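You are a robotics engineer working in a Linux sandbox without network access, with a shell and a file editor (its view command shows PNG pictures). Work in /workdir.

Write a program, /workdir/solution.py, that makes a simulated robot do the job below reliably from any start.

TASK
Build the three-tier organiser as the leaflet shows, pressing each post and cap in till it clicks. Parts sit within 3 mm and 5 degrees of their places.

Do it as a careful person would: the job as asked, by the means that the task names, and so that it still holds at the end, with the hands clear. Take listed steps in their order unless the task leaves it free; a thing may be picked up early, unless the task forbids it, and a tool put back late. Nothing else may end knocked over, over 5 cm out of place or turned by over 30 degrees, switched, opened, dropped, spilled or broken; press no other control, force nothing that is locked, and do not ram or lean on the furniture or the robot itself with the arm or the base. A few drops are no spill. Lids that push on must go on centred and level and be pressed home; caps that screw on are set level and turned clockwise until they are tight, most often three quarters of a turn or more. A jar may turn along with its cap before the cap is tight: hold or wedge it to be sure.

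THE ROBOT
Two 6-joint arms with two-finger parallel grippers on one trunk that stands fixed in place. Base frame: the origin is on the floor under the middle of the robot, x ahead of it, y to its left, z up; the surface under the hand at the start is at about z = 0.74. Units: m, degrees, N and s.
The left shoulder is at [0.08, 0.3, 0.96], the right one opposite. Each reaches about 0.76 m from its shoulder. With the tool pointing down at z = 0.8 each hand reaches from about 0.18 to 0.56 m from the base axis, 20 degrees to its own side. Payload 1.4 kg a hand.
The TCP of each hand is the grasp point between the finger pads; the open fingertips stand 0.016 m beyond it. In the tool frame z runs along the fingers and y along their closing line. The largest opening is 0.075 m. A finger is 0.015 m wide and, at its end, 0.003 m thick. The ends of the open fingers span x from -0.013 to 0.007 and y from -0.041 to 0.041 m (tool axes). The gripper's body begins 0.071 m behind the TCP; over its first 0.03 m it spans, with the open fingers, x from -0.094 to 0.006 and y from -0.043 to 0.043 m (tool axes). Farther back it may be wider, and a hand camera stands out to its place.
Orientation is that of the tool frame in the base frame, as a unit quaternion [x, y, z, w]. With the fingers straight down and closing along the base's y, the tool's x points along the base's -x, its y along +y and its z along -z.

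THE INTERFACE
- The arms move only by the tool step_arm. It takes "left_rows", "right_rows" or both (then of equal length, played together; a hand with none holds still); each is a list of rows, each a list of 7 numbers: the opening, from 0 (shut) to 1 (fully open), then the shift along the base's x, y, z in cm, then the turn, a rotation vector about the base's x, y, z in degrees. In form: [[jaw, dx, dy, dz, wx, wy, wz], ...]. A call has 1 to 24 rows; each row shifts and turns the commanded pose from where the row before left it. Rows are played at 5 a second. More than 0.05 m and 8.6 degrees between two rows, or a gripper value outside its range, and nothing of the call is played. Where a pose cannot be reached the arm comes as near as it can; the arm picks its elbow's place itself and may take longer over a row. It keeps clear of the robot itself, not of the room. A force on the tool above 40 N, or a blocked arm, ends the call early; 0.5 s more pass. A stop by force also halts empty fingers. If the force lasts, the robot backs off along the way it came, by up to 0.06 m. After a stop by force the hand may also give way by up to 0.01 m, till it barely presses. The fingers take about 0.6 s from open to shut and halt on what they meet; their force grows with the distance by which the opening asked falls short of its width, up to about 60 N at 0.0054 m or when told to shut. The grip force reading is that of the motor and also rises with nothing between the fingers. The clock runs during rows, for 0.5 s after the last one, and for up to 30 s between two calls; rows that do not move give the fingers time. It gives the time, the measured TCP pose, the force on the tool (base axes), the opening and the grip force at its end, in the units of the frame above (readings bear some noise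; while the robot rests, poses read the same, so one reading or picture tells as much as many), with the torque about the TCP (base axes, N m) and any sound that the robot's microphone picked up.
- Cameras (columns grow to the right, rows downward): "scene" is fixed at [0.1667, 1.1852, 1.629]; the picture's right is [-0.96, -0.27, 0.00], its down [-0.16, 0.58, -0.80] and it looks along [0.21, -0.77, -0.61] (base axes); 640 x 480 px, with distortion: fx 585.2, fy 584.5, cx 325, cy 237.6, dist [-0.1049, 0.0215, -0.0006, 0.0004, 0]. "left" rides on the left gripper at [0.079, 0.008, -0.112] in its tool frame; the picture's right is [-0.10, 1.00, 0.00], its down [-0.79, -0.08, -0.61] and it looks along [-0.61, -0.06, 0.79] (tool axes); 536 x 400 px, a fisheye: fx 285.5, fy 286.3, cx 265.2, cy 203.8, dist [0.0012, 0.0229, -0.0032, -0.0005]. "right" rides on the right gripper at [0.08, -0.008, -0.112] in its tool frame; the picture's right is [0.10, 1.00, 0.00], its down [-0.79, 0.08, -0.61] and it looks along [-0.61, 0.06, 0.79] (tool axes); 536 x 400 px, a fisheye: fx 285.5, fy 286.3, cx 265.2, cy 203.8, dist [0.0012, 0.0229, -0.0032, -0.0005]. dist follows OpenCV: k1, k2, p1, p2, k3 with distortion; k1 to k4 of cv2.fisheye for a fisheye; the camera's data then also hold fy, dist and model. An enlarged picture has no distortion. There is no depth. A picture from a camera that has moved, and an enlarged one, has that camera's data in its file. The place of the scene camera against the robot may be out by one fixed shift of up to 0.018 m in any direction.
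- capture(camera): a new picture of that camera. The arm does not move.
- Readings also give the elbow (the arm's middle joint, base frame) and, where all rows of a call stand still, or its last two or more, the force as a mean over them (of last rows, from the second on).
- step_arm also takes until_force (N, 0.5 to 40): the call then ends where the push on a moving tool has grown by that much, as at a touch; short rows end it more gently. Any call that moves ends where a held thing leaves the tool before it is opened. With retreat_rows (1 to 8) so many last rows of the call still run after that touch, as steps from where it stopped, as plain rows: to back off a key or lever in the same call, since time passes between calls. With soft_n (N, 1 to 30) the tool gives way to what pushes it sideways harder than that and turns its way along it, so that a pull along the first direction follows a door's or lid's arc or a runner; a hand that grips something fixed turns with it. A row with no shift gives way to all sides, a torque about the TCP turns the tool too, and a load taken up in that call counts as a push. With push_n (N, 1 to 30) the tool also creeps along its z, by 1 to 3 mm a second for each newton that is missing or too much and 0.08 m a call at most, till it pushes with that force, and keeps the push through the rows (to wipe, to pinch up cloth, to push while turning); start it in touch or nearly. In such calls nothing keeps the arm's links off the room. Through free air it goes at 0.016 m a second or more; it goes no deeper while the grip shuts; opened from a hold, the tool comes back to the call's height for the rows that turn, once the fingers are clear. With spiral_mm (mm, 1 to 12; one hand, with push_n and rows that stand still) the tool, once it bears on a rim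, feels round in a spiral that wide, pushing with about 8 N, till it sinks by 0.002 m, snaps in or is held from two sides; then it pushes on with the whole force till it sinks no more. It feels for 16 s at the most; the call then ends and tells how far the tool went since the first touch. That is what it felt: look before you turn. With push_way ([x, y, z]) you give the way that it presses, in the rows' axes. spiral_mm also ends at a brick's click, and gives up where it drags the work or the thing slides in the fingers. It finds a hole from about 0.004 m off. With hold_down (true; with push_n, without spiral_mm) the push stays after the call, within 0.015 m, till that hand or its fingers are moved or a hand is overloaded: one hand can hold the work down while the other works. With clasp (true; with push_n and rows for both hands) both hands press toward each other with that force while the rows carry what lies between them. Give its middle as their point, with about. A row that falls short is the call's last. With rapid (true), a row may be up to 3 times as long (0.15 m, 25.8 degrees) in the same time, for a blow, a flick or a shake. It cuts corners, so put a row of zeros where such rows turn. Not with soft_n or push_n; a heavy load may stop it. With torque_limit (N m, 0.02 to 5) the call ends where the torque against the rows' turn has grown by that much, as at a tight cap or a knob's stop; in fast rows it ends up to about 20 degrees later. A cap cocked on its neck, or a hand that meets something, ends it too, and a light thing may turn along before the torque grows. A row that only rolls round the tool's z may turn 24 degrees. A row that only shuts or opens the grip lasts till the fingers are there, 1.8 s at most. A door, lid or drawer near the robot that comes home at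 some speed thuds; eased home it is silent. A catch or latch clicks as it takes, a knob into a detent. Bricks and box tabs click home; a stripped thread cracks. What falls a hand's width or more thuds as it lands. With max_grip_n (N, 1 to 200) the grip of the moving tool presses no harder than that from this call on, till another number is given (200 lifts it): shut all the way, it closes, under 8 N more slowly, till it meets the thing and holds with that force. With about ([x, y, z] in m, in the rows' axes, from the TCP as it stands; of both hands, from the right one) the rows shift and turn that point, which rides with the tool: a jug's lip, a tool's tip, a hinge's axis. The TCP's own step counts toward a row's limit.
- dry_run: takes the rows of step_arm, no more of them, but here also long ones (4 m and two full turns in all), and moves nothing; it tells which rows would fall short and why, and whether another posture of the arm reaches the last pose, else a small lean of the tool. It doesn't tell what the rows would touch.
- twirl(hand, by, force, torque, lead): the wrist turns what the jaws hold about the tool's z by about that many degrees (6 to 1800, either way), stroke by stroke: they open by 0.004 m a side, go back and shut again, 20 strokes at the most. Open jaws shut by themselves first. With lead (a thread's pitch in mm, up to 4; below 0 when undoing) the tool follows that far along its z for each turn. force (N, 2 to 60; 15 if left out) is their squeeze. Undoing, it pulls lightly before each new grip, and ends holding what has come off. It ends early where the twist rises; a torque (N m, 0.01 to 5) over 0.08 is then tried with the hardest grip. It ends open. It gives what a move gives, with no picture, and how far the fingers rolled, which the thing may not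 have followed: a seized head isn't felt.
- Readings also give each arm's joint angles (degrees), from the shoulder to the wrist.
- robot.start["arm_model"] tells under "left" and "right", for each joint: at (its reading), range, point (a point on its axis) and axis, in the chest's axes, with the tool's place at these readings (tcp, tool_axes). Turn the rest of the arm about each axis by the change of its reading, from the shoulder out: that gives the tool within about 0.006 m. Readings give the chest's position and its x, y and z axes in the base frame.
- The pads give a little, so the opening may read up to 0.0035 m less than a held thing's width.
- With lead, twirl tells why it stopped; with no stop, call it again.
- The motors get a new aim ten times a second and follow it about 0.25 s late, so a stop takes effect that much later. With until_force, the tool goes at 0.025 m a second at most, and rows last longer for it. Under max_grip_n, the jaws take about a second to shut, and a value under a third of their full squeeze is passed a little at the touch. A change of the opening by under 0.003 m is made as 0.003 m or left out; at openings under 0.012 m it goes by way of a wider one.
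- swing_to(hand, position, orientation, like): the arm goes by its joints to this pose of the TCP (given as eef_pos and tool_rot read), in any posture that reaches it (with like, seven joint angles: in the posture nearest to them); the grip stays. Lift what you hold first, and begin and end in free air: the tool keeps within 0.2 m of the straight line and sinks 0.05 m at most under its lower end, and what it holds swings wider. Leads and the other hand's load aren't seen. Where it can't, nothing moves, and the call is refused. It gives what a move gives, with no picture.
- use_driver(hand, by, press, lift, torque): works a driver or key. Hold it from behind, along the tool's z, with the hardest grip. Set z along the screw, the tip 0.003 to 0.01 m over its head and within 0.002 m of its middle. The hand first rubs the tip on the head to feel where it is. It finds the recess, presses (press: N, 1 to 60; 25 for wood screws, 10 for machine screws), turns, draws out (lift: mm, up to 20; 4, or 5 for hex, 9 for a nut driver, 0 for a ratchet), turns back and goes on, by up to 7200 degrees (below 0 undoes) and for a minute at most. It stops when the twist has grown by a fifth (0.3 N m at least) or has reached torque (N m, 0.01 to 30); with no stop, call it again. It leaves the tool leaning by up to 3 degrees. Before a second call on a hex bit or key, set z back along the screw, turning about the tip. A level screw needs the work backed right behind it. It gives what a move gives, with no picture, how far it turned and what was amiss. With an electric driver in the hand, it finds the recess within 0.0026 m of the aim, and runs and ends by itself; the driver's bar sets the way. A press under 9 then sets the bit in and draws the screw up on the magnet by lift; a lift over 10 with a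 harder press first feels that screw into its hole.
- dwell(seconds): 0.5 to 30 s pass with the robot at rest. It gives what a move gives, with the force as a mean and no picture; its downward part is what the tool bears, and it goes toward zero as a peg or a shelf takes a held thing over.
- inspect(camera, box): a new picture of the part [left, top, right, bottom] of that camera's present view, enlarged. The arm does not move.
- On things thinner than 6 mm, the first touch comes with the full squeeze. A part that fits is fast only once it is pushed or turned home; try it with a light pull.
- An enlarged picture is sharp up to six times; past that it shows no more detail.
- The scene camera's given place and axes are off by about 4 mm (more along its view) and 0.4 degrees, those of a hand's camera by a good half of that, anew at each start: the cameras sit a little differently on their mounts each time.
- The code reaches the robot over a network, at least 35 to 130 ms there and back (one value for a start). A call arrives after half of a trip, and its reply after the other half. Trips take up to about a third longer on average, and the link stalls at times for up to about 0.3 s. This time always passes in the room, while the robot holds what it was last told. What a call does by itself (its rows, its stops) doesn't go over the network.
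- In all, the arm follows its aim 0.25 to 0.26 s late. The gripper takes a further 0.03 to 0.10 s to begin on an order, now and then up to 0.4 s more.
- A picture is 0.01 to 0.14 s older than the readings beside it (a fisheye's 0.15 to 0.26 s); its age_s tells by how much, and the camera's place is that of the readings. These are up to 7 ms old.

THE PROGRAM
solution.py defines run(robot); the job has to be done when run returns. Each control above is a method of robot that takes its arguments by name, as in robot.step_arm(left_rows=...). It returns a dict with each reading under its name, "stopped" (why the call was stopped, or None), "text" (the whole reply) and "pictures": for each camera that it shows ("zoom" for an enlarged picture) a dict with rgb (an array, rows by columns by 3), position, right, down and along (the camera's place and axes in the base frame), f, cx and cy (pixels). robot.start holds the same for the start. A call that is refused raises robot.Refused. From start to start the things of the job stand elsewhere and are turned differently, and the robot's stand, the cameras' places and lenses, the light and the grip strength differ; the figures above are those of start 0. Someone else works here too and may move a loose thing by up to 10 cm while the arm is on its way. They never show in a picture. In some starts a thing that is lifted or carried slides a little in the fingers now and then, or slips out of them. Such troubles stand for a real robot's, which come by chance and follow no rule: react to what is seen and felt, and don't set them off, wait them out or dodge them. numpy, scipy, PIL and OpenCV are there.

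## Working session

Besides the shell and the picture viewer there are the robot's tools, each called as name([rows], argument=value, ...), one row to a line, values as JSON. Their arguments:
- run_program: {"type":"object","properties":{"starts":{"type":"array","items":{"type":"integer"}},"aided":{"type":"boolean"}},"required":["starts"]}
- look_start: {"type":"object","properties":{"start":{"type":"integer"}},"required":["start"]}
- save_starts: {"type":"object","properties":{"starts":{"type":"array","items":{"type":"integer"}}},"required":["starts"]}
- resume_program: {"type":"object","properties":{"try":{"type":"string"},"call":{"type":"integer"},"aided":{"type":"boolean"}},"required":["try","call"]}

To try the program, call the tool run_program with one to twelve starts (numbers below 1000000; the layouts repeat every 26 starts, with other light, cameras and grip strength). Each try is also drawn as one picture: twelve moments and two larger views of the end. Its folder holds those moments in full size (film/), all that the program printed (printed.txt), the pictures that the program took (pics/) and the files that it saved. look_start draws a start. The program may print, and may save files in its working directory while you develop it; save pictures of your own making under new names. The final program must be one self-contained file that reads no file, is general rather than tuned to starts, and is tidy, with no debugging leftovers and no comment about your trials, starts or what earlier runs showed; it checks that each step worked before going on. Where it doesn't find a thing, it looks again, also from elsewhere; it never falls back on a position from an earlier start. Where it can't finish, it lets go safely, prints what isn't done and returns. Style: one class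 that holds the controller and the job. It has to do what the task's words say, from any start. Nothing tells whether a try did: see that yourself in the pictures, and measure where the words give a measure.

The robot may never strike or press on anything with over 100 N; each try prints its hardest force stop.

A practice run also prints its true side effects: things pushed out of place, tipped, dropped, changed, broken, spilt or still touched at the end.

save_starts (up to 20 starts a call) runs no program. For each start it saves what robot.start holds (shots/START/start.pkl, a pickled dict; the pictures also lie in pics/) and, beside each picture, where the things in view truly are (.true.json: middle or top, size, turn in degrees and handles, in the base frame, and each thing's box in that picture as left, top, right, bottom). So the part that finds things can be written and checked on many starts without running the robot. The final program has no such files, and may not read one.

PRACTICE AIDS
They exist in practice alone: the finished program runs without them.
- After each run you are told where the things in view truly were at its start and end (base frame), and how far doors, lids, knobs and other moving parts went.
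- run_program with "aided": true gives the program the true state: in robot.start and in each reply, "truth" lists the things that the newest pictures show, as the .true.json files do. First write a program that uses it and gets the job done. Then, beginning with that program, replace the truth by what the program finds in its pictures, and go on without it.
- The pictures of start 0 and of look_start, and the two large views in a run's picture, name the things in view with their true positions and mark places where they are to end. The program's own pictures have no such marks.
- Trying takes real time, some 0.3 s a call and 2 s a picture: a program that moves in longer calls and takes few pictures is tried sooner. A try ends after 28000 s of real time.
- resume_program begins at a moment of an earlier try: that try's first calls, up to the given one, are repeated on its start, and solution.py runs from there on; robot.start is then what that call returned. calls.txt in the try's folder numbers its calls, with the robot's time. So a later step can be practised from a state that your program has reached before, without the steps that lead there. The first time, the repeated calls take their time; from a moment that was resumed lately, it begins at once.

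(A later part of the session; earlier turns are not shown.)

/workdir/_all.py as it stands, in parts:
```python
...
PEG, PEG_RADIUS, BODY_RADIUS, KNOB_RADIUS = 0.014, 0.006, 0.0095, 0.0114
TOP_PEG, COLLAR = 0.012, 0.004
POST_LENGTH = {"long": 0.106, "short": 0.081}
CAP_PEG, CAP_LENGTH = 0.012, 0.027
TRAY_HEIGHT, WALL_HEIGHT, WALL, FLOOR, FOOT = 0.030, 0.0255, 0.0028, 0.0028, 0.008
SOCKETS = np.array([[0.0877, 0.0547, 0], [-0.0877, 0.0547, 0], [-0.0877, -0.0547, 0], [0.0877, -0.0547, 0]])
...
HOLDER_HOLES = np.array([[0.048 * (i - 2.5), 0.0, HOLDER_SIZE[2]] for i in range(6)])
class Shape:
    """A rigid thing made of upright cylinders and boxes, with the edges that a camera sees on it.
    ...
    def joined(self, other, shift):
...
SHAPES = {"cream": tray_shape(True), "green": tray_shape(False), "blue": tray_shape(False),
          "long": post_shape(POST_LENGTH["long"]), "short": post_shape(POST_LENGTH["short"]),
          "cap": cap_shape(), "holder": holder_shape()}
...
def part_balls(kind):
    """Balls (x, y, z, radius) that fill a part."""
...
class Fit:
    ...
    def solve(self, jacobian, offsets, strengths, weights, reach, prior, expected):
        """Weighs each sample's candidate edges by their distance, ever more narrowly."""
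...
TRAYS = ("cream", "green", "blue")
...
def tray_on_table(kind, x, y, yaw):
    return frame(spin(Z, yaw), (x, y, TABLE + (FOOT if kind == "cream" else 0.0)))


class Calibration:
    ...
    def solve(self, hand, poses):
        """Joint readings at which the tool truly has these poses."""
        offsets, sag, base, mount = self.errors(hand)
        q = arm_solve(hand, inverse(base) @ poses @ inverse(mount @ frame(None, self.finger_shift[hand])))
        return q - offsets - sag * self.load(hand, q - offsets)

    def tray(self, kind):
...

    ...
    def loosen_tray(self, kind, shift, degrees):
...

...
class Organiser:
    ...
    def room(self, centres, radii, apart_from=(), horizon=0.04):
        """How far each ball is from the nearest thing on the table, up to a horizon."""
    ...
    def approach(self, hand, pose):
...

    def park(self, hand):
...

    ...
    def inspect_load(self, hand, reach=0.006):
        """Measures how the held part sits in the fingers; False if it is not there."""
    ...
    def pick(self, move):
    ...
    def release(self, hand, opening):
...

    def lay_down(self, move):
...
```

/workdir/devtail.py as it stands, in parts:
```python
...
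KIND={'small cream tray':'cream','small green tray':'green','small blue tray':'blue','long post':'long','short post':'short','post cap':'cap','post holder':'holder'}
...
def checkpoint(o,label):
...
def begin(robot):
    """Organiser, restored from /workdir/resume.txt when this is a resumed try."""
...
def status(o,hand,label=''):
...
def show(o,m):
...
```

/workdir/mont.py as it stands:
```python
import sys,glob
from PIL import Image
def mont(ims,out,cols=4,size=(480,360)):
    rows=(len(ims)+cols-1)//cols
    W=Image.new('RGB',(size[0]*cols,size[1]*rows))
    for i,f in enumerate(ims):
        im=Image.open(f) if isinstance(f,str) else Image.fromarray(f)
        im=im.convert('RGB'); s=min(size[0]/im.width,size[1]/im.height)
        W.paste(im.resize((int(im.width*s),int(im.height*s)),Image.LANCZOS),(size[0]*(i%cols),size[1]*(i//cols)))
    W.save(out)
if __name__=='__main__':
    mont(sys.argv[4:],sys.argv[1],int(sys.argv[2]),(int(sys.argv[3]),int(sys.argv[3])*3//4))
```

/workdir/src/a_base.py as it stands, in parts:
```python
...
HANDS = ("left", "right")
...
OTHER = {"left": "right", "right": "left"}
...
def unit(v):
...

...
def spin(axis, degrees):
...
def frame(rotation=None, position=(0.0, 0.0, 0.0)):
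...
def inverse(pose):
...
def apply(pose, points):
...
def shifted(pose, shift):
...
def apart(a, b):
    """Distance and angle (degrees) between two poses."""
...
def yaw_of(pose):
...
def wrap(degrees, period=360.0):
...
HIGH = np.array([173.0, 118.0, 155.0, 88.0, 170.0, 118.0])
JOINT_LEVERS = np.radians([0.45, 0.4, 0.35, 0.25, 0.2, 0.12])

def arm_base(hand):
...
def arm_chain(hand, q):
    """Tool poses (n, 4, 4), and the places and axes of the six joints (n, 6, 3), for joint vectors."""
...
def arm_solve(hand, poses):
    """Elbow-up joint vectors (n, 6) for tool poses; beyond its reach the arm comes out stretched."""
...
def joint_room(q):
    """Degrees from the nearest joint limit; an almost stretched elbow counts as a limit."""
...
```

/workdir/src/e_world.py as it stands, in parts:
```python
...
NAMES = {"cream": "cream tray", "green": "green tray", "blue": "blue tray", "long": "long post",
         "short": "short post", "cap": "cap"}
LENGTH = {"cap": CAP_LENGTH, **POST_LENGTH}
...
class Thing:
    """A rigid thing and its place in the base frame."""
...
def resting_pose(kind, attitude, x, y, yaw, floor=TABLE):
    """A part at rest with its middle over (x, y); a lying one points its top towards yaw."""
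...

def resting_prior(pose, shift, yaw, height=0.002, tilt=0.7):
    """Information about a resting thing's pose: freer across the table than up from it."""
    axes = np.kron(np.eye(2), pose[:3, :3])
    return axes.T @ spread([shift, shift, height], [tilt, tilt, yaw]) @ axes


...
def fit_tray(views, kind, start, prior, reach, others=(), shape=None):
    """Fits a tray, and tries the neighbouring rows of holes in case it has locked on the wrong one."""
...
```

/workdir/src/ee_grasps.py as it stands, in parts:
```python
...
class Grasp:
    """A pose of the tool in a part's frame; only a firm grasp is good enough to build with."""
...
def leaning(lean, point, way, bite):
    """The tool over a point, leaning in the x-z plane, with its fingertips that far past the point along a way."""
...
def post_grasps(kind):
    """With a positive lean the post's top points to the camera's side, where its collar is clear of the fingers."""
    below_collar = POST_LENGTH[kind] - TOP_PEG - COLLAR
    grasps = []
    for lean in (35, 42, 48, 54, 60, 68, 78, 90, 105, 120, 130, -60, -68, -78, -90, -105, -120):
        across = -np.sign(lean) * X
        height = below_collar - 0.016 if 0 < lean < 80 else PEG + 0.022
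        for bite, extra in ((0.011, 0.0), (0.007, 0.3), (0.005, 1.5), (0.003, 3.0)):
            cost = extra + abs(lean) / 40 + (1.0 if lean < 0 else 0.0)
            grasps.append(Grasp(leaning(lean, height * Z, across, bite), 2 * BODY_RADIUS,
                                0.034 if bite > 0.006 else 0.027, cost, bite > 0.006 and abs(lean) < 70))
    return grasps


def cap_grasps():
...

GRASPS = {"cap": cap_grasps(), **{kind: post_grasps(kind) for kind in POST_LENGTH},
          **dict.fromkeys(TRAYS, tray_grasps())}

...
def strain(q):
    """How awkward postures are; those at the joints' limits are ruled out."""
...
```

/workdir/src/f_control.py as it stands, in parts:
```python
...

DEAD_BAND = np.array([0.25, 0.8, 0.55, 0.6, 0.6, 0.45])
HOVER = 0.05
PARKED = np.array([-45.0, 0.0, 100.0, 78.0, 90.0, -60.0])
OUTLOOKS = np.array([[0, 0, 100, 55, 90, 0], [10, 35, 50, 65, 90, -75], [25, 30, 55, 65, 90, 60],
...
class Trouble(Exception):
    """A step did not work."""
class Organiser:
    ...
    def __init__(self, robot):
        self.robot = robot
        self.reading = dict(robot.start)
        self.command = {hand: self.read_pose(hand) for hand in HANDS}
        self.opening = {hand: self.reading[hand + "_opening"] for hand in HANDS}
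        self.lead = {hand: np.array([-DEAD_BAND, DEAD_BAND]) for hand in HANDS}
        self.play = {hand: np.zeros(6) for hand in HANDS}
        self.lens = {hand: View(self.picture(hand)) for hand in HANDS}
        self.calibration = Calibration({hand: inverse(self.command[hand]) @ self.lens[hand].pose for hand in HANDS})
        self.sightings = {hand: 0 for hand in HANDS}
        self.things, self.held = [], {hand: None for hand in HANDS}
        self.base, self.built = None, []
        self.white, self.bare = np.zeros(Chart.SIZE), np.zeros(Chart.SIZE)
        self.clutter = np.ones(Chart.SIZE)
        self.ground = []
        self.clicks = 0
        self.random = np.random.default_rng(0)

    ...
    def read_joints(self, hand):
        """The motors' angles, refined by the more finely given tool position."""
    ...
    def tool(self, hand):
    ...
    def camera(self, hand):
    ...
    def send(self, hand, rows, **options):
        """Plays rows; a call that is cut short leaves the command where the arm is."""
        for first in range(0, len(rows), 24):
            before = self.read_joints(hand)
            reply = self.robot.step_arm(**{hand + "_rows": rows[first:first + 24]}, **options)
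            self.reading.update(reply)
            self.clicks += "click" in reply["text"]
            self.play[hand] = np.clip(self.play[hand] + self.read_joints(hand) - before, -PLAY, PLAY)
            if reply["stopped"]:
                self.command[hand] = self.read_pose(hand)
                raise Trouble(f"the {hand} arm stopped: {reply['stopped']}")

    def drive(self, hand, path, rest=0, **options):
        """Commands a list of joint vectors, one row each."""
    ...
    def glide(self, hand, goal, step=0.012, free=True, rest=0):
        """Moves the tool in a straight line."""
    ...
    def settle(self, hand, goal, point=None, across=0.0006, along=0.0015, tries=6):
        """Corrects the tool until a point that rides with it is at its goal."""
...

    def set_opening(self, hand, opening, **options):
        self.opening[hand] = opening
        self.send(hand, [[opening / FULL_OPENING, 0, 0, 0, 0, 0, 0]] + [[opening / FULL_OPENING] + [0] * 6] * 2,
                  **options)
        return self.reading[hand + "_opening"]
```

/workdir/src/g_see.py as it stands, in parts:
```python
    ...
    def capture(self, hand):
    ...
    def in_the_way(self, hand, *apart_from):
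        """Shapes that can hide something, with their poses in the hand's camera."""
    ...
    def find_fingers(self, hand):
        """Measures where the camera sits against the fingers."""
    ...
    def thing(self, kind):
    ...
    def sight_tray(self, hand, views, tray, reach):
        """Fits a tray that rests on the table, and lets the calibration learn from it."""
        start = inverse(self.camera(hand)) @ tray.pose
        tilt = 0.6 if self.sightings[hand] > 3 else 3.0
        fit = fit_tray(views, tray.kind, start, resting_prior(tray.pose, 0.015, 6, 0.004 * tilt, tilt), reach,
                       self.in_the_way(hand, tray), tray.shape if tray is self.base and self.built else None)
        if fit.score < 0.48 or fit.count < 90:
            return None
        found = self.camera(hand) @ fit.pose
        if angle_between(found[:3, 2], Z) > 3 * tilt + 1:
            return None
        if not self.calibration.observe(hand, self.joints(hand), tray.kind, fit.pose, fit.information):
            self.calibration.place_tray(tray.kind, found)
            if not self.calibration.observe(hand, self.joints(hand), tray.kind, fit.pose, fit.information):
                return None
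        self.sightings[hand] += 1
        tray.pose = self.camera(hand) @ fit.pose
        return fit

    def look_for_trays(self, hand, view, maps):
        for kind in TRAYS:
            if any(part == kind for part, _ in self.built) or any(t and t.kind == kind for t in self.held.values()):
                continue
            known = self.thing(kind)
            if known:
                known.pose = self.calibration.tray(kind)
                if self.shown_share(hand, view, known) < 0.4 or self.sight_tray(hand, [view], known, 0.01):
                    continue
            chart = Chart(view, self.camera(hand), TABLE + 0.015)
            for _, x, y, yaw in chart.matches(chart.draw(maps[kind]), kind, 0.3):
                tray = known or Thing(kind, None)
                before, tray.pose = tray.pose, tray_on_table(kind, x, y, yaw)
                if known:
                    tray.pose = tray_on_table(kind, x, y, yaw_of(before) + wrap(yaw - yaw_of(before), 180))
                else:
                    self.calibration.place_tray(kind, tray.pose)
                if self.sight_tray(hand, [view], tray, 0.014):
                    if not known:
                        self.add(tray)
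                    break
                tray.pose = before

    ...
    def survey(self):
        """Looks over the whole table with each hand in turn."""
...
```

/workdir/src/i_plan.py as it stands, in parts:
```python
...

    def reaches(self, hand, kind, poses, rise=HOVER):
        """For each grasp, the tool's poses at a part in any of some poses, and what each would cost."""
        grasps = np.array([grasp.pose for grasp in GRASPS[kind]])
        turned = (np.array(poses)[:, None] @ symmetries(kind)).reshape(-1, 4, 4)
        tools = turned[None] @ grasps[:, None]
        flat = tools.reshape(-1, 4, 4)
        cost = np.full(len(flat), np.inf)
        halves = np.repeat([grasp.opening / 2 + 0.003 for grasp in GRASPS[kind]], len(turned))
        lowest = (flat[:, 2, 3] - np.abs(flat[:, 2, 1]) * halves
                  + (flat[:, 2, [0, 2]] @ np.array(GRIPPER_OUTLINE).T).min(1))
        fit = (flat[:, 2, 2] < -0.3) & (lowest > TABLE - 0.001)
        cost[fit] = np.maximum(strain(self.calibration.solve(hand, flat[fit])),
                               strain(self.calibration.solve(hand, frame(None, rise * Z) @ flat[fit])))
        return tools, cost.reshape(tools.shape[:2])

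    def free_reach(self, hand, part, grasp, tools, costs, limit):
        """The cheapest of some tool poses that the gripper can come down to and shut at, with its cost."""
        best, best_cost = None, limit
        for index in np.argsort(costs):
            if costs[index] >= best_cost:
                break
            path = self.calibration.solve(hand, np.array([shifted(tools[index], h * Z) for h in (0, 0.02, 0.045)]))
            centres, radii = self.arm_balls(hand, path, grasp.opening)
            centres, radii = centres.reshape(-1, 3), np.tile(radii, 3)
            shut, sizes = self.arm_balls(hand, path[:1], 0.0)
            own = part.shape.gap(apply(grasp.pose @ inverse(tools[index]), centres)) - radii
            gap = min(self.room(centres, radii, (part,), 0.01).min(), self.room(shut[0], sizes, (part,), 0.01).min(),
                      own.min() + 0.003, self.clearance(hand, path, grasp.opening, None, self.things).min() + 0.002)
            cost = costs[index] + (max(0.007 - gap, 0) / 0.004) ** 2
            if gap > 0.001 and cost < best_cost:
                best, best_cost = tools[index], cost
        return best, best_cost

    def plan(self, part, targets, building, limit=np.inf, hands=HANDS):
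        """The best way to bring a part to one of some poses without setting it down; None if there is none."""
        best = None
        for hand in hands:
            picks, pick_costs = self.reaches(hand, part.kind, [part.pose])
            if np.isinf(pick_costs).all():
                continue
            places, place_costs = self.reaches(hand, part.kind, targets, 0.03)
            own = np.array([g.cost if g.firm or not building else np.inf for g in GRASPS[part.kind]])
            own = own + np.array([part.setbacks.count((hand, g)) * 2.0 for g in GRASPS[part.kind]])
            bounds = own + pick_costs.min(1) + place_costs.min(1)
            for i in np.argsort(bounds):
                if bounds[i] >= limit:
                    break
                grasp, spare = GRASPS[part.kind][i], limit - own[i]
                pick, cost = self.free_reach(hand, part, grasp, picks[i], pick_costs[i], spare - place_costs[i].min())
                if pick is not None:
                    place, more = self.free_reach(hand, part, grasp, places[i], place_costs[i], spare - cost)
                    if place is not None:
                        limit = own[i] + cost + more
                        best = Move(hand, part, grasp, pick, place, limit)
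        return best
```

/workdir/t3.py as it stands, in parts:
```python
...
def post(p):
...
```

resume_program(try="009_start0", call=108)

```text
start 0: the program ran to its end; ended at 173 s after 41 calls; force stops 0; side effects: rk long3 is still touched; picture: runs/011_start0/film.png
truly, at the start (base frame, m): small cream tray middle [0.497, 0.05, 0.759], turned 158.0 degrees; small green tray middle [0.535, 0.417, 0.755], turned 152.0 degrees; small blue tray middle [0.47, -0.404, 0.755], turned 102.0 degrees; long post middle [0.35, 0.343, 0.8], turned -95.0 degrees; long post middle [0.345, 0.296, 0.8], turned -95.0 degrees; long post middle [0.341, 0.248, 0.8], turned -95.0 degrees; long post middle [0.336, 0.2, 0.8], turned -95.0 degrees; short post middle [0.305, 0.056, 0.75], turned -153.0 degrees; short post middle [0.271, -0.247, 0.75], turned -72.0 degrees; short post middle [0.589, -0.145, 0.75], turned 130.0 degrees; short post middle [0.601, -0.213, 0.75], turned -145.0 degrees; post cap middle [0.257, 0.312, 0.753], turned 23.0 degrees; post cap middle [0.358, 0.52, 0.753], turned 9.0 degrees; post cap middle [0.441, -0.09, 0.753], turned 114.0 degrees; post cap middle [0.253, -0.353, 0.753], turned 129.0 degrees; post holder middle [0.348, 0.319, 0.75], turned -95.0 degrees
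truly, at the end (base frame, m): small cream tray middle [0.424, 0.04, 0.759], turned 100.0 degrees; small green tray middle [0.535, 0.417, 0.755], turned 152.0 degrees; small blue tray middle [0.47, -0.404, 0.755], turned 102.0 degrees; long post middle [0.35, 0.343, 0.8], turned -95.0 degrees; long post middle [0.345, 0.296, 0.8], turned -95.0 degrees; long post middle [0.341, 0.248, 0.8], turned -95.0 degrees; long post middle [0.354, 0.116, 0.817], turned -115.0 degrees; short post middle [0.305, 0.056, 0.75], turned -153.0 degrees; short post middle [0.271, -0.247, 0.75], turned -72.0 degrees; short post middle [0.589, -0.145, 0.75], turned 130.0 degrees; short post middle [0.601, -0.213, 0.75], turned -145.0 degrees; post cap middle [0.257, 0.312, 0.753], turned 23.0 degrees; post cap middle [0.358, 0.52, 0.753], turned 9.0 degrees; post cap middle [0.441, -0.09, 0.753], turned 114.0 degrees; post cap middle [0.253, -0.353, 0.753], turned 129.0 degrees; post holder middle [0.348, 0.32, 0.75], turned -95.0 degrees
 37 [-0.51  0.17  0.04] [-0.13 -0.26 -0.06]
[ck 121 t=152] picked
[-0.4  0.4  1.3]
tray moved [ 0.09 -0.32  0.01]
load long 0.61 42 [ 0.04 -0.01  0.03] [ 0.06 -0.24  0.04]
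[-0.54  0.15  0.9 ]
tray moved [ 0.04 -0.19 -0.24]
load long 0.6 41 [-0.01 -0.    0.02] [0.02 0.01 0.01]
[-0.55  0.21  0.9 ]
[ck 132 t=159] hover
[ 49.48  46.33  84.99  71.96 117.43 -52.66] [358.28 113.48 845.04]
0.016 p [358.1 113.7 862.1] F [0.2 0.4 0.7] lag [ 0.3   1.04 -0.02 -0.15  0.55  0.49] tau [-0.16 -0.14  0.02  0.17  0.09 -0.03]
0.012 p [358.3 113.4 855.5] F [ 0.  -1.3  0.9] lag [ 0.4   0.65 -0.22 -0.58  0.67  0.52] tau [ 0.37 -0.3  -0.32 -0.   -0.01 -0.05]
0.008 p [358.8 113.8 852.5] F [ 0.4 -0.2  1.7] lag [ 0.31  0.66  0.15 -0.22  0.35  0.63] tau [-0.   -0.5  -0.26  0.17  0.16 -0.08]
0.004 p [358.  113.  849.2] F [0.3 0.7 2.1] lag [ 0.23  0.79  0.03 -0.29 -0.37  0.3 ] tau [-0.21 -0.5  -0.04  0.4   0.32 -0.09]
1 p [357.3 112.9 845.3] F [ 0.6 -0.5  0.9] lag [ 0.14  0.83 -0.06 -0.34 -0.37  0.21] tau [ 0.07 -0.27 -0.24  0.05  0.18 -0.09]
2 p [357.3 113.  843.6] F [ 0.8 -0.3  3.4] lag [ 0.17  1.19 -0.08 -0.56 -0.48  0.24] tau [-0.07 -1.13 -0.62  0.23  0.37 -0.04]
3 p [357.3 113.  843.2] F [-0.4  0.9  3.2] lag [ 0.18  1.5   0.24 -1.29 -0.48  0.25] tau [-0.21 -0.91 -0.12  0.48  0.21  0.03]
4 p [357.3 113.  843.1] F [-0.4  0.   5.2] lag [ 0.01  1.87  0.32 -1.82 -0.9   0.18] tau [ 0.1  -1.59 -0.55  0.57  0.42 -0.01]
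5 p [357.4 112.6 842.7] F [ 0.1 -0.4  6.2] lag [-0.06  2.07  0.78 -2.67 -1.01  0.21] tau [ 0.1  -1.93 -0.81  0.61  0.52 -0.04]
6 p [357.7 112.7 842.2] F [-0.7 -0.3  7.9] lag [-0.02  2.54  0.81 -3.   -1.19  0.15] tau [ 0.22 -2.44 -0.89  0.84  0.51 -0.01]
7 p [358.1 113.1 842. ] F [ 0.  -2.2  9. ] lag [-0.16  2.82  0.9  -3.54 -1.71  0.21] tau [ 0.68 -2.99 -1.56  0.64  0.62 -0.1 ]
8 p [358.4 113.2 841.5] F [-1.1 -2.3 10. ] lag [-0.18  3.16  1.08 -4.06 -1.9   0.19] tau [ 0.89 -3.28 -1.55  0.79  0.54 -0.02]
9 p [357.8 112.3 841.1] F [-1.7 -1.2 11.9] lag [-0.53  3.38  1.24 -4.77 -2.38  0.14] tau [ 0.63 -3.76 -1.43  1.17  0.66  0.06]
10 p [357.5 112.  840.6] F [-2.6 -2.  12.7] lag [-0.75  3.62  1.43 -5.4  -2.77  0.12] tau [ 1.06 -4.   -1.52  1.27  0.58  0.04]
11 p [357.7 112.7 839.5] F [-2.  -4.  14.4] lag [-0.72  3.75  1.65 -6.04 -3.08  0.15] tau [ 1.5  -4.76 -2.28  1.11  0.57 -0.03] heard: snap
12 p [357.8 112.9 839.2] F [-1.6 -4.1 15.9] lag [-0.75  4.29  1.68 -6.47 -3.21  0.22] tau [ 1.47 -5.33 -2.62  1.13  0.69 -0.06]
load long 0.58 38 [ 0.15 -0.01 -0.14] [ 0.28 -2.48  0.2 ]
```

```bash
cd /workdir
python3 - <<'EOF'
p='/workdir/src/a_base.py'; s=open(p).read()
s=s.replace('JOINT_LEVERS =','''STIFFNESS = np.array([80.0, 80.0, 80.0, 10.0, 10.0, 10.0])
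DEAD_BAND = np.array([0.25, 0.8, 0.55, 0.6, 0.6, 0.45])
JOINT_LEVERS =''',1)
s+='''

def wind_up(hand, q, force, point=(0.0, 0.0, 0.0)):
    """Degrees by which the commands must lead the joints for a point of the tool to exert a force."""
    poses, places, axes = arm_chain(hand, q)
    lever = (poses[:, :3, :3] @ point + poses[:, :3, 3])[:, None] - places
    angles = np.degrees(np.cross(axes, lever) @ force / STIFFNESS)
    return angles + DEAD_BAND * np.tanh(angles / DEAD_BAND / 2)
'''
open(p,'w').write(s)
p='/workdir/src/f_control.py'; s=open(p).read()
s=s.replace('DEAD_BAND = np.array([0.25, 0.8, 0.55, 0.6, 0.6, 0.45])\n','')
s=s.replace('self.clicks += "click" in reply["text"]','self.clicks += reply["text"].count("snap") + reply["text"].count("click")')
s=s.replace('self.base, self.built = None, []','self.base, self.crown, self.site, self.built = None, SHAPES["cream"], None, []')
s=s.replace('''    def set_opening(''','''    def lean_on(self, hand, anchor, force, point):
        """Makes a point of the tool, which rests on something at some joint angles, press with a force."""
        start, goal = arm_solve(hand, self.command[hand])[0], anchor + wind_up(hand, anchor, force, point)[0]
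        count = int(np.abs(goal - start) @ JOINT_LEVERS / 0.015) + 1
        self.drive(hand, np.linspace(start, goal, count + 1)[1:], rest=1)

    def set_opening(''')
open(p,'w').write(s)
p='/workdir/src/g_see.py'; s=open(p).read()
s=s.replace('''        fit = fit_tray(views, tray.kind, start, resting_prior(tray.pose, 0.015, 6, 0.004 * tilt, tilt), reach,
                       self.in_the_way(hand, tray), tray.shape if tray is self.base and self.built else None)
''','''        fit = fit_tray(views, tray.kind, start, resting_prior(tray.pose, 0.015, 6, 0.004 * tilt, tilt), reach,
                       self.in_the_way(hand, tray), self.crown if tray is self.base and self.built else None)
        print("sight", tray.kind, round(fit.score, 2), round(fit.count), (self.camera(hand) @ fit.pose - tray.pose)[:3, 3] * 1000) if self.base else 0
''')
s=s.replace('''            if any(part == kind for part, _ in self.built) or''','''            if any(part.kind == kind for part in self.built) or''')
open(p,'w').write(s)
p='/workdir/src/ee_grasps.py'; s=open(p).read()
s=s.replace('cost = extra + abs(lean) / 40 + (1.0 if lean < 0 else 0.0)','cost = extra + abs(abs(lean) - 48) / 30 + (1.0 if lean < 0 else 0.0)')
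s=s.replace('''GRASPS = {''','''def socket_pokes():
    """The shut fingertips in the mouth of a socket, in a frame on its top."""
    return [Grasp(leaning(lean, [0, 0, 0], -Z, 0.001), 0.0, 0.003, (lean / 15) ** 2)
            for lean in (0, 8, 16, 25, 35, -8, -16, -25, -35)]


GRASPS = {"socket": socket_pokes(), ''')
s=s.replace('''"cap": cap_grasps(), **{kind: post_grasps(kind) for kind in POST_LENGTH},
          **dict''','''"cap": cap_grasps(),
          **{kind: post_grasps(kind) for kind in POST_LENGTH}, **dict''')
open(p,'w').write(s)
p='/workdir/src/i_plan.py'; s=open(p).read()
s=s.replace('def reaches(self, hand, kind, poses, rise=HOVER):','def reaches(self, hand, kind, poses, pressing=False):')
s=s.replace('''        cost[fit] = np.maximum(strain(self.calibration.solve(hand, flat[fit])),
                               strain(self.calibration.solve(hand, frame(None, rise * Z) @ flat[fit])))
''','''        q = self.calibration.solve(hand, flat[fit])
        cost[fit] = np.maximum(strain(q), strain(self.calibration.solve(hand, frame(None, HOVER * Z) @ flat[fit])))
        if pressing:
            cost[fit] += np.maximum(-joint_room(q + wind_up(hand, q, -PRESSES[-2] * Z)), 0)
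''')
s=s.replace('self.reaches(hand, part.kind, targets, 0.03)','self.reaches(hand, part.kind, targets, building and part.kind in LENGTH)')
s=s.replace('''            own = part.shape.gap(apply(grasp.pose @ inverse(tools[index]), centres)) - radii
''','''            own = part.shape.gap(apply(grasp.pose @ inverse(tools[index]), centres)) - radii
''')
s+='''
    def on_table(self, points, margin):
        """Whether points lie within the part of the table that things were found on."""
        hull = cv2.convexHull(np.float32(self.ground))
        return all(cv2.pointPolygonTest(hull, (float(p[0]), float(p[1])), True) > margin for p in points)

    def spacing(self, kind, pose, apart_from, horizon):
        """How far a part in some pose would be from the nearest other thing."""
        balls = part_balls(kind)
        return self.room(apply(pose, balls[:, :3]), balls[:, 3], apart_from, horizon).min()

    def free_spots(self, part, count):
        """Resting poses for a part on free stretches of the table, each with a cost for crowding."""
        spots = []
        for _ in range(12 * count):
            x, y, yaw = self.random.uniform([0.24, -0.62, 0], [0.66, 0.62, 360])
            attitude = "upright" if part.kind == "cap" and part.attitude == "upright" else "lying"
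            pose = resting_pose(part.kind, attitude, x, y, yaw)
            points = apply(pose, part_balls(part.kind)[:, :3])
            if not self.on_table(points[:4] if part.kind in TRAYS else points[:2], 0.004 if part.kind in TRAYS else 0.02):
                continue
            gap = self.spacing(part.kind, pose, (part,), 0.05)
            if gap > 0.018 and site_gap(self.site, points).min() > SITE_MARGIN + 0.015:
                spots.append((pose, (0.05 - gap) * 30))
                if len(spots) == count:
                    break
        return spots

    def plan_by_stages(self, part, targets, building, limit=np.inf):
        """The first of two moves that bring a part to one of some poses by way of the table."""
        best, start = None, part.pose
        for pose, crowding in self.free_spots(part, 90):
            first = self.plan(part, [pose], False, limit - crowding - 1.0)
            if first:
                part.pose = pose
                second = self.plan(part, targets, building, limit - crowding - first.cost)
                part.pose = start
                if second:
                    best, limit = first, first.cost + second.cost + crowding
        if best:
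            best.cost = limit
        return best

    def plan_aside(self, part):
        """A move that puts a part on a free spot, best where it is easy to take again."""
        best, limit = None, np.inf
        for pose, crowding in self.free_spots(part, 60):
            awkward = crowding + 12 * min(np.linalg.norm(pose[:2, 3] - [0.42, 0.25 * side]) for side in (-1, 1))
            move = self.plan(part, [pose], False, limit - awkward)
            if move:
                best, limit = move, move.cost + awkward
        return best

    def in_the_site(self, site):
        return [thing for thing in self.things if thing.kind in LENGTH and not self.in_holder(thing)
                and site_gap(site, apply(thing.pose, part_balls(thing.kind)[:, :3])).min() < SITE_MARGIN]

    def in_holder(self, post):
        return any(np.linalg.norm(apply(holder.pose, HOLDER_HOLES)[:, :2] - post.pose[:2, 3], axis=1).min() < 0.012
                   for holder in self.things if holder.kind == "holder") and post.attitude == "upright"

    def choose_site(self):
        """Where to build: both arms must reach all four sockets, and little should be in the way."""
        fixed = [thing for thing in self.things if thing is self.base or thing.kind in LENGTH]
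        sites = [self.base.pose] + [tray_on_table("cream", x, y, yaw) for x in np.arange(0.33, 0.55, 0.012)
                                    for y in np.arange(-0.12, 0.121, 0.015) for yaw in range(0, 180, 15)]
        rated = []
        for site in sites:
            sockets = apply(site, SOCKETS)
            far = np.array([np.linalg.norm((sockets - arm_base(hand))[:, :2], axis=1).max() for hand in HANDS])
            rated.append((((np.maximum(far - 0.5, 0) / 0.035) ** 2).sum() + (site is not self.base.pose) * 1.0, site))
        best, limit = self.base.pose, np.inf
        for cost, site in sorted(rated, key=lambda pair: pair[0]):
            if cost >= limit:
                break
            if site is not self.base.pose:
                if not self.on_table(apply(site, SOCKETS), 0.0):
                    continue
                gap = self.spacing("cream", site, fixed, 0.04)
                cost += ((0.04 - gap) / 0.02) ** 2 if gap > 0.012 else np.inf
            cost += 1.2 * len(self.in_the_site(site))
            if cost < limit:
                best, limit = site, cost
        return best
'''
open(p,'w').write(s)
p='/workdir/src/e_world.py'; s=open(p).read()
s=s.replace('''def resting_prior(''','''def site_gap(site, points):
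    """How far points are, seen from above, from a tray at the building site."""
    local = np.abs(apply(inverse(site), points)[:, :2]) - SOCKETS[0, :2] - KNOB_RADIUS
    return np.linalg.norm(np.maximum(local, 0), axis=1)


def resting_prior(''')
open(p,'w').write(s)
p='/workdir/src/f_control.py'; s=open(p).read()
s=s.replace('HOVER = 0.05\n','''TIER = {kind: TRAY_HEIGHT + length - PEG - TOP_PEG for kind, length in POST_LENGTH.items()}
SEAT_HEIGHT = {"long": TRAY_HEIGHT - PEG, "green": TIER["long"], "short": TIER["long"] + TRAY_HEIGHT - PEG,
               "blue": TIER["long"] + TIER["short"], "cap": TIER["long"] + TIER["short"] + TRAY_HEIGHT - CAP_PEG}
PRESSES = (9.0, 13.0, 17.0, 21.0, 25.0, 29.0, 33.0)
HOVER, SITE_MARGIN = 0.05, 0.055
''')
open(p,'w').write(s)
EOF
cat > src/k_build.py <<'EOF'

    # ------------------------------------------------------------ building

    def open_seats(self, kind):
        """Poses, in the cream tray's frame, that still wait for a part of this kind."""
        seats = [frame(None, spot + SEAT_HEIGHT[kind] * Z) for spot in ([0 * Z] if kind in TRAYS else SOCKETS)]
        return [seat for seat in seats if all(apart(seat, part.pose)[0] > 0.005 for part in self.built)]

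    def record(self, kind, seat):
        """Adds a part to the model of the organiser."""
        self.built.append(Thing(kind, frame(None, seat[:3, 3])))
        self.base.shape = self.base.shape.joined(SHAPES[kind], seat[:3, 3])
        self.crown = (Shape() if kind in TRAYS else self.crown).joined(SHAPES[kind], seat[:3, 3])
        self.calibration.loosen_tray("cream", 0.001, 0.4)

    def sight_base(self, hand, reach):
        return self.sight_tray(hand, [self.capture(hand)], self.base, reach) is not None

    def press(self, hand, point, clicks=1):
        """Presses down ever harder until so many clicks are heard; tells whether they were."""
        anchor, heard = self.read_joints(hand), self.clicks + clicks
        inward = unit((self.base.pose[:3, 3] - apply(self.tool(hand), point)) * [1, 1, 0])
        for force in PRESSES:
            self.lean_on(hand, anchor, force * (0.03 * inward - Z), point)
            status(self, hand, force)
            if self.clicks >= heard:
                break
        self.lean_on(hand, self.read_joints(hand), -2.0 * Z, point)
        self.lean_on(hand, self.read_joints(hand), 0.0 * Z, point)
        return self.clicks >= heard

    def insert(self, move):
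        """Brings the held part over its seat, lowers it in and presses it home."""
        hand, part = move.hand, move.part
        seat = min(self.open_seats(part.kind),
                   key=lambda s: apart(self.base.pose @ s, move.place @ inverse(move.grasp.pose))[0])
        seat = frame(spin(Z, yaw_of(inverse(self.base.pose) @ move.place @ inverse(move.grasp.pose))), seat[:3, 3])
        if part.kind in TRAYS:
            seat[:3, :3] = spin(Z, 180 * round(yaw_of(seat) / 180))
        entry = PEG if part.kind in POST_LENGTH else TOP_PEG

        def goal(height, shift=0.0):
            return shifted(self.base.pose @ seat, height * Z + shift) @ inverse(part.pose)

        if part.kind in TRAYS:
            aside = unit((goal(0) @ part.pose - goal(0))[:3, 3] * [1, 1, 0])
            aside = goal(0)[:3, 1] * np.sign(goal(0)[:3, 1] @ aside)
            self.approach(hand, goal(entry + 0.025, 0.07 * aside))
        else:
            self.approach(hand, goal(entry + 0.028))
        if not (self.inspect_load(hand) and self.sight_base(hand, 0.008)):
            raise Trouble(f"cannot see the {NAMES[part.kind]} over its seat")
        for _ in range(3):
            self.settle(hand, goal(entry + 0.008), part.pose[:3, 3])
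            if part.kind in TRAYS:
                break
            self.sight_base(hand, 0.004)
            self.inspect_load(hand, 0.003)
            if np.linalg.norm((self.tool(hand) @ part.pose - self.base.pose @ seat)[:2, 3]) < 0.0009:
                break
        audit(self, hand, part)
        self.glide(hand, goal(0.0), 0.003, free=False)
        status(self, hand, 'down')
        self.lean_on(hand, self.calibration.solve(hand, goal(0.002)[None])[0], -4.0 * Z, part.pose[:3, 3])
        height = (self.tool(hand) @ part.pose - self.base.pose @ seat)[2, 3]
        print("height", height * 1000, (self.tool(hand) @ part.pose - self.base.pose @ seat)[:2, 3] * 1000)
        if height > 0.007:
            self.glide(hand, goal(entry + 0.02), 0.005)
            raise Trouble(f"the {NAMES[part.kind]} did not enter its seat")
        if part.kind in LENGTH and not self.press(hand, part.pose[:3, 3]):
            print("no click")
        self.release(hand, move.grasp.opening)
        self.record(part.kind, seat)

    def press_socket(self, top):
        """Presses a tray's corner home with the fingertips in the socket's mouth."""
        options = []
        for hand in HANDS:
            tools, costs = self.reaches(hand, "socket", [self.base.pose @ frame(None, top)], True)
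            costs = costs + np.array([[poke.cost] for poke in GRASPS["socket"]])
            looks_in = (tools[..., :3, 0] @ self.base.pose[:3, :3] @ unit(top * [1, 1, 0]))
            costs = costs + 1.0 - looks_in
            index = np.unravel_index(costs.argmin(), costs.shape)
            options.append((costs[index], hand, inverse(self.base.pose) @ tools[index]))
        cost, hand, relative = min(options, key=lambda option: option[0])
        self.park(OTHER[hand])
        self.set_opening(hand, 0.003)
        self.approach(hand, shifted(self.base.pose @ relative, 0.03 * Z))
        self.sight_base(hand, 0.008)
        point = apply(inverse(relative), top)
        self.settle(hand, shifted(self.base.pose @ relative, 0.01 * Z), point)
        self.sight_base(hand, 0.004)
        self.settle(hand, shifted(self.base.pose @ relative, 0.008 * Z), point)
        self.glide(hand, self.base.pose @ relative, 0.003, free=False)
        self.lean_on(hand, self.read_joints(hand), -4.0 * Z, point)
        print("poke", hand, cost, (apply(self.tool(hand), point) - apply(self.base.pose, top)) * 1000)
        clicked = self.press(hand, point)
        self.glide(hand, shifted(self.tool(hand), 0.04 * Z), 0.008)
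        return clicked

    def transfer(self, move):
        print("transfer", show(self, move))
        self.pick(move)
        self.lay_down(move)

    def prepare_site(self):
        self.base = self.thing("cream")
        self.site = self.choose_site()
        print("site", self.site[:2, 3], yaw_of(self.site), len(self.in_the_site(self.site)))
        while self.in_the_site(self.site):
            moves = [move for move in map(self.plan_aside, self.in_the_site(self.site)) if move]
            if not moves:
                break
            self.transfer(min(moves, key=lambda move: move.cost))
        while apart(self.base.pose, self.site)[0] > 0.012 or abs(wrap(yaw_of(self.base.pose) - yaw_of(self.site), 180)) > 5:
            self.transfer(self.plan(self.base, [self.site], False) or self.plan_by_stages(self.base, [self.site], False))
        self.site = self.base.pose

    def add_part(self, kind):
        targets = [self.base.pose @ seat for seat in self.open_seats(kind)]
        parts = [thing for thing in self.things if thing.kind == kind]
        moves = [move for move in (self.plan(part, targets, True) for part in parts) if move]
        move = min(moves, key=lambda m: m.cost, default=None)
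        if move is None or move.cost > 5.0:
            stages = [self.plan_by_stages(part, targets, True, move.cost + 1 if move else np.inf) for part in parts]
            stage = min([m for m in stages if m], key=lambda m: m.cost, default=None)
            if stage or not move:
                return self.transfer(stage or self.plan_aside(parts[0]))
        print("add", show(self, move))
        self.pick(move)
        self.insert(move)

    def build(self):
        if self.base is None:
            for hand in HANDS:
                self.set_opening(hand, 0.03)
                self.find_fingers(hand)
            self.survey()
            checkpoint(self, "surveyed")
        if not self.built:
            self.prepare_site()
        for kind in SEAT_HEIGHT:
            while self.open_seats(kind):
                checkpoint(self, kind)
                self.add_part(kind)
                if kind in TRAYS and not self.open_seats(kind):
                    for socket in SOCKETS[[0, 2, 1, 3]]:
                        print(self.press_socket(socket + (SEAT_HEIGHT[kind] + TRAY_HEIGHT) * Z))
        for hand in HANDS:
            self.park(hand)
EOF
cat >> devtail.py <<'EOF'
def audit(o,hand,part):
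    """estimated against true place of the held part, relative to the cream tray (aided runs)"""
    T=getattr(o.robot,'truth',None)
    if not T: return
    T=T['things'] if isinstance(T,dict) else T
    est=apply(o.tool(hand)@part.pose,(LENGTH.get(part.kind,0.03)/2)*Z)-apply(o.base.pose,0.011*Z)
    c=[t for t in T if KIND.get(t['name'])=='cream']; p=[t for t in T if KIND.get(t['name'])==part.kind]
    if not c or not p: return
    rel=[(np.array(t['centre'])-c[0]['centre'],t) for t in p]; r,t=min(rel,key=lambda x:np.linalg.norm(x[0]-est))
    print('audit true-est',((r-est)*1000).round(1),'tilt',t['tilt'])
EOF
cat > x/full.py <<'EOF'
def run(robot):
    o,_=begin(robot)
    for k,v in dict(crown=SHAPES['cream'],site=None).items():
        if not hasattr(o,k): setattr(o,k,v)
    if o.base is None and o.things: o.base=o.thing('cream')
    try: o.build()
    finally: print('real',o.robot.wait)
EOF
python3 build.py x/full.py
```

```text
(no output)
```

resume_program(try="009_start0", call=108, aided=true)

```text
start 0: the program crashed; ended at 282 s after 90 calls; force stops 0; side effects: rk long0 is still touched; picture: runs/012_start0/film.png
truly, at the start (base frame, m): small cream tray middle [0.497, 0.05, 0.759], turned 158.0 degrees; small green tray middle [0.535, 0.417, 0.755], turned 152.0 degrees; small blue tray middle [0.47, -0.404, 0.755], turned 102.0 degrees; long post middle [0.35, 0.343, 0.8], turned -95.0 degrees; long post middle [0.345, 0.296, 0.8], turned -95.0 degrees; long post middle [0.341, 0.248, 0.8], turned -95.0 degrees; long post middle [0.336, 0.2, 0.8], turned -95.0 degrees; short post middle [0.305, 0.056, 0.75], turned -153.0 degrees; short post middle [0.271, -0.247, 0.75], turned -72.0 degrees; short post middle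 [0.589, -0.145, 0.75], turned 130.0 degrees; short post middle [0.601, -0.213, 0.75], turned -145.0 degrees; post cap middle [0.257, 0.312, 0.753], turned 23.0 degrees; post cap middle [0.358, 0.52, 0.753], turned 9.0 degrees; post cap middle [0.441, -0.09, 0.753], turned 114.0 degrees; post cap middle [0.253, -0.353, 0.753], turned 129.0 degrees; post holder middle [0.348, 0.319, 0.75], turned -95.0 degrees
truly, at the end (base frame, m): small cream tray middle [0.338, 0.013, 0.759], turned 75.0 degrees; small green tray middle [0.535, 0.417, 0.755], turned 152.0 degrees; small blue tray middle [0.47, -0.404, 0.755], turned 102.0 degrees; long post middle [0.415, 0.082, 0.862], turned 61.0 degrees; long post middle [0.345, 0.295, 0.8], turned -95.0 degrees; long post middle [0.341, 0.248, 0.8], turned -95.0 degrees; long post middle [0.307, 0.112, 0.817], turned -119.0 degrees; short post middle [0.483, 0.248, 0.75], turned -51.0 degrees; short post middle [0.271, -0.247, 0.75], turned -72.0 degrees; short post middle [0.589, -0.145, 0.75], turned 130.0 degrees; short post middle [0.601, -0.213, 0.75], turned -145.0 degrees; post cap middle [0.257, 0.312, 0.753], turned 23.0 degrees; post cap middle [0.358, 0.52, 0.753], turned 9.0 degrees; post cap middle [0.441, -0.09, 0.753], turned 114.0 degrees; post cap middle [0.253, -0.353, 0.753], turned 129.0 degrees; post holder middle [0.347, 0.319, 0.75], turned -95.0 degrees
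ck [ 50.  59.  63.  59.  89. -50.] place [ 57.  49.  83.  49.  89. -18.]
sight cream 0.8 456 [-0.57  2.51  0.33]
sight cream 0.8 438 [0.28 0.82 0.55]
settled [-0.4   0.09 -0.14]
width 0.0026 60.3
load cream 0.79 434 [ 0.08 -0.14 -0.24] [ 0.03 -0.28 -0.1 ]
sight cream 0.8 449 [-0.08 -1.07  0.1 ]
[ck 150 t=202] long
add long left cost 0.7 beta 48 pick [ 44.  48.  98.  69. 126. -44.] place [ 62.  44.  99.  67. 129. -51.]
relocate long 0.69 104 [-0.82  0.15 -0.49]
relocate long 0.69 106 [0.67 0.24 0.17]
settled [ 0.4  -0.71  1.89]
width 0.0179 60.4
load long 0.6 69 [-1.58  0.13  1.87] [ 0.05 -0.11  0.1 ]
load long 0.62 72 [ 0.08  0.03 -0.15] [-0.01 -0.03 -0.01]
sight cream 0.77 261 [-0.66  2.17  1.41]
sight cream 0.77 265 [ 0.13 -0.39  0.53]
load long 0.6 71 [-0.05 -0.    0.07] [ 0.   -0.04  0.  ]
audit true-est [-1.1  0.5  1.8] tilt 0
down p [308.  107.4 846.1] F [0.2 0.9 1.9] lag [ 0.2   0.32  0.43 -0.76 -0.56  0.07] tau [-0.23 -0.3   0.18  0.44  0.24 -0.08]
height -1.924925921506282 [-1.34 -0.82]
9.0 p [306.6 106.7 842.3] F [-1.3  2.  10.2] lag [-0.15  1.96  0.69 -6.99 -6.14 -0.13] tau [-0.28 -2.36 -0.04  1.56  0.93  0.11]
13.0 p [306.1 106.5 841.6] F [-0.3  0.5 13.3] lag [ -0.15   2.63   1.1  -10.11  -8.52  -0.32] tau [-0.09 -3.28 -0.72  1.76  1.47  0.02]
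17.0 p [305.7 106.5 840.3] F [-0.2  2.2 18.8] lag [ -0.02   3.23   1.33 -12.93 -10.93  -0.28] tau [-0.48 -4.72 -0.86  2.45  1.96  0.08] heard: snap
[ck 183 t=250] long
add long left cost 0.9 beta 42 pick [-31.  46.  96.  69.  58.  41.] place [ 50.  53.  76.  68. 128. -68.]
relocate long 0.61 56 [ 0.4   1.9  -0.72]
relocate long 0.6 68 [ 0.04 -0.95 -0.02]
settled [ 0.2  -0.53  0.55]
width 0.0179 59.8
load long 0.61 60 [-0.74  0.16 -1.68] [ 0.07 -0.04  0.11]
load long 0.42 46 [-0.3  -0.19 -0.3 ] [ 0.59 -2.07  0.51]
real 119.93839979171753
Traceback (most recent call last):
  File "solution.py", line 1898, in run
    try: o.build()
         ~~~~~~~^^
  File "solution.py", line 1797, in build
    self.add_part(kind)
    ~~~~~~~~~~~~~^^^^^^
  File "solution.py", line 1783, in add_part
    self.insert(move)
    ~~~~~~~~~~~^^^^^^
  File "solution.py", line 1704, in insert
    raise Trouble(f"cannot see the {NAMES[part.kind]} over its seat")
<run_path>.Trouble: cannot see the long post over its seat
```

```bash
cd /workdir; ls runs/012_start0/pics/*zoom*.png | tail -8; python3 mont.py pics/a.png 3 500 $(ls runs/012_start0/pics/*zoom*.png | tail -8 | sed -n '1p;2p;4p;6p;7p;8p'); head -c 1500 runs/012_start0/printed.txt
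```

```text
runs/012_start0/pics/190_zoom.png
runs/012_start0/pics/199_zoom.png
runs/012_start0/pics/201_zoom.png
runs/012_start0/pics/209_zoom.png
runs/012_start0/pics/225_zoom.png
runs/012_start0/pics/227_zoom.png
runs/012_start0/pics/232_zoom.png
runs/012_start0/pics/236_zoom.png
site [0.34 0.02] 75.0 1
transfer short left cost 2.1 beta 78 pick [  44.   34.  112.   39.   79. -109.] place [ 6. 46. 90. 35. 93. 24.]
relocate short 0.72 124 [ 0.6   0.47 -0.77]
relocate short 0.72 121 [-0.36  0.59  0.24]
settled [0.75 0.62 0.27]
width 0.0174 59.4
load short 0.48 53 [-0.71  0.28 -0.62] [-0.11 -2.46  0.01]
relocate short 0.79 136 [-0.95 -2.14 -0.06]
transfer cream right cost 0.1 beta -0 pick [ 50.  59.  63.  59.  89. -50.] place [ 57.  49.  83.  49.  89. -18.]
sight cream 0.8 456 [-0.57  2.51  0.33]
sight cream 0.8 438 [0.28 0.82 0.55]
settled [-0.4   0.09 -0.14]
width 0.0026 60.3
load cream 0.79 434 [ 0.08 -0.14 -0.24] [ 0.03 -0.28 -0.1 ]
sight cream 0.8 449 [-0.08 -1.07  0.1 ]
[ck 150 t=202] long
add long left cost 0.7 beta 48 pick [ 44.  48.  98.  69. 126. -44.] place [ 62.  44.  99.  67. 129. -51.]
relocate long 0.69 104 [-0.82  0.15 -0.49]
relocate long 0.69 106 [0.67 0.24 0.17]
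settled [ 0.4  -0.71  1.89]
width 0.0179 60.4
load long 0.6 69 [-1.58  0.13  1.87] [ 0.05 -0.11  0.1 ]
load long 0.62 72 [ 0.08  0.03 -0.15] [-0.01 -0.03 -0.01]
sight cream 0.77 261 [-0.66  2.17  1.41]
sight cream 0.77 265 [ 0.13 -0.39  0.53]
load long 0.6 71 [-0.05 -0.    0.07] [ 0.   -0.04  0.  ]
audit true-est [-1.1  0.5  1.8] tilt 0
down p [308.  107.4 846.1] F [0.2 0.9 1.9] lag [ 0.2   0.32  0.43 -0.76 -0.56  0.07] tau [-0.23 -0.3   0.18  0.44  0.24 -0.08]
height -1.924925921506282 [-1.34 -0.82]
9.0 p [306.6 106.7 842.3] F [-1.3  2.  10.2] lag [-0.15  1.96  0.69 -6.99 -6.14
```

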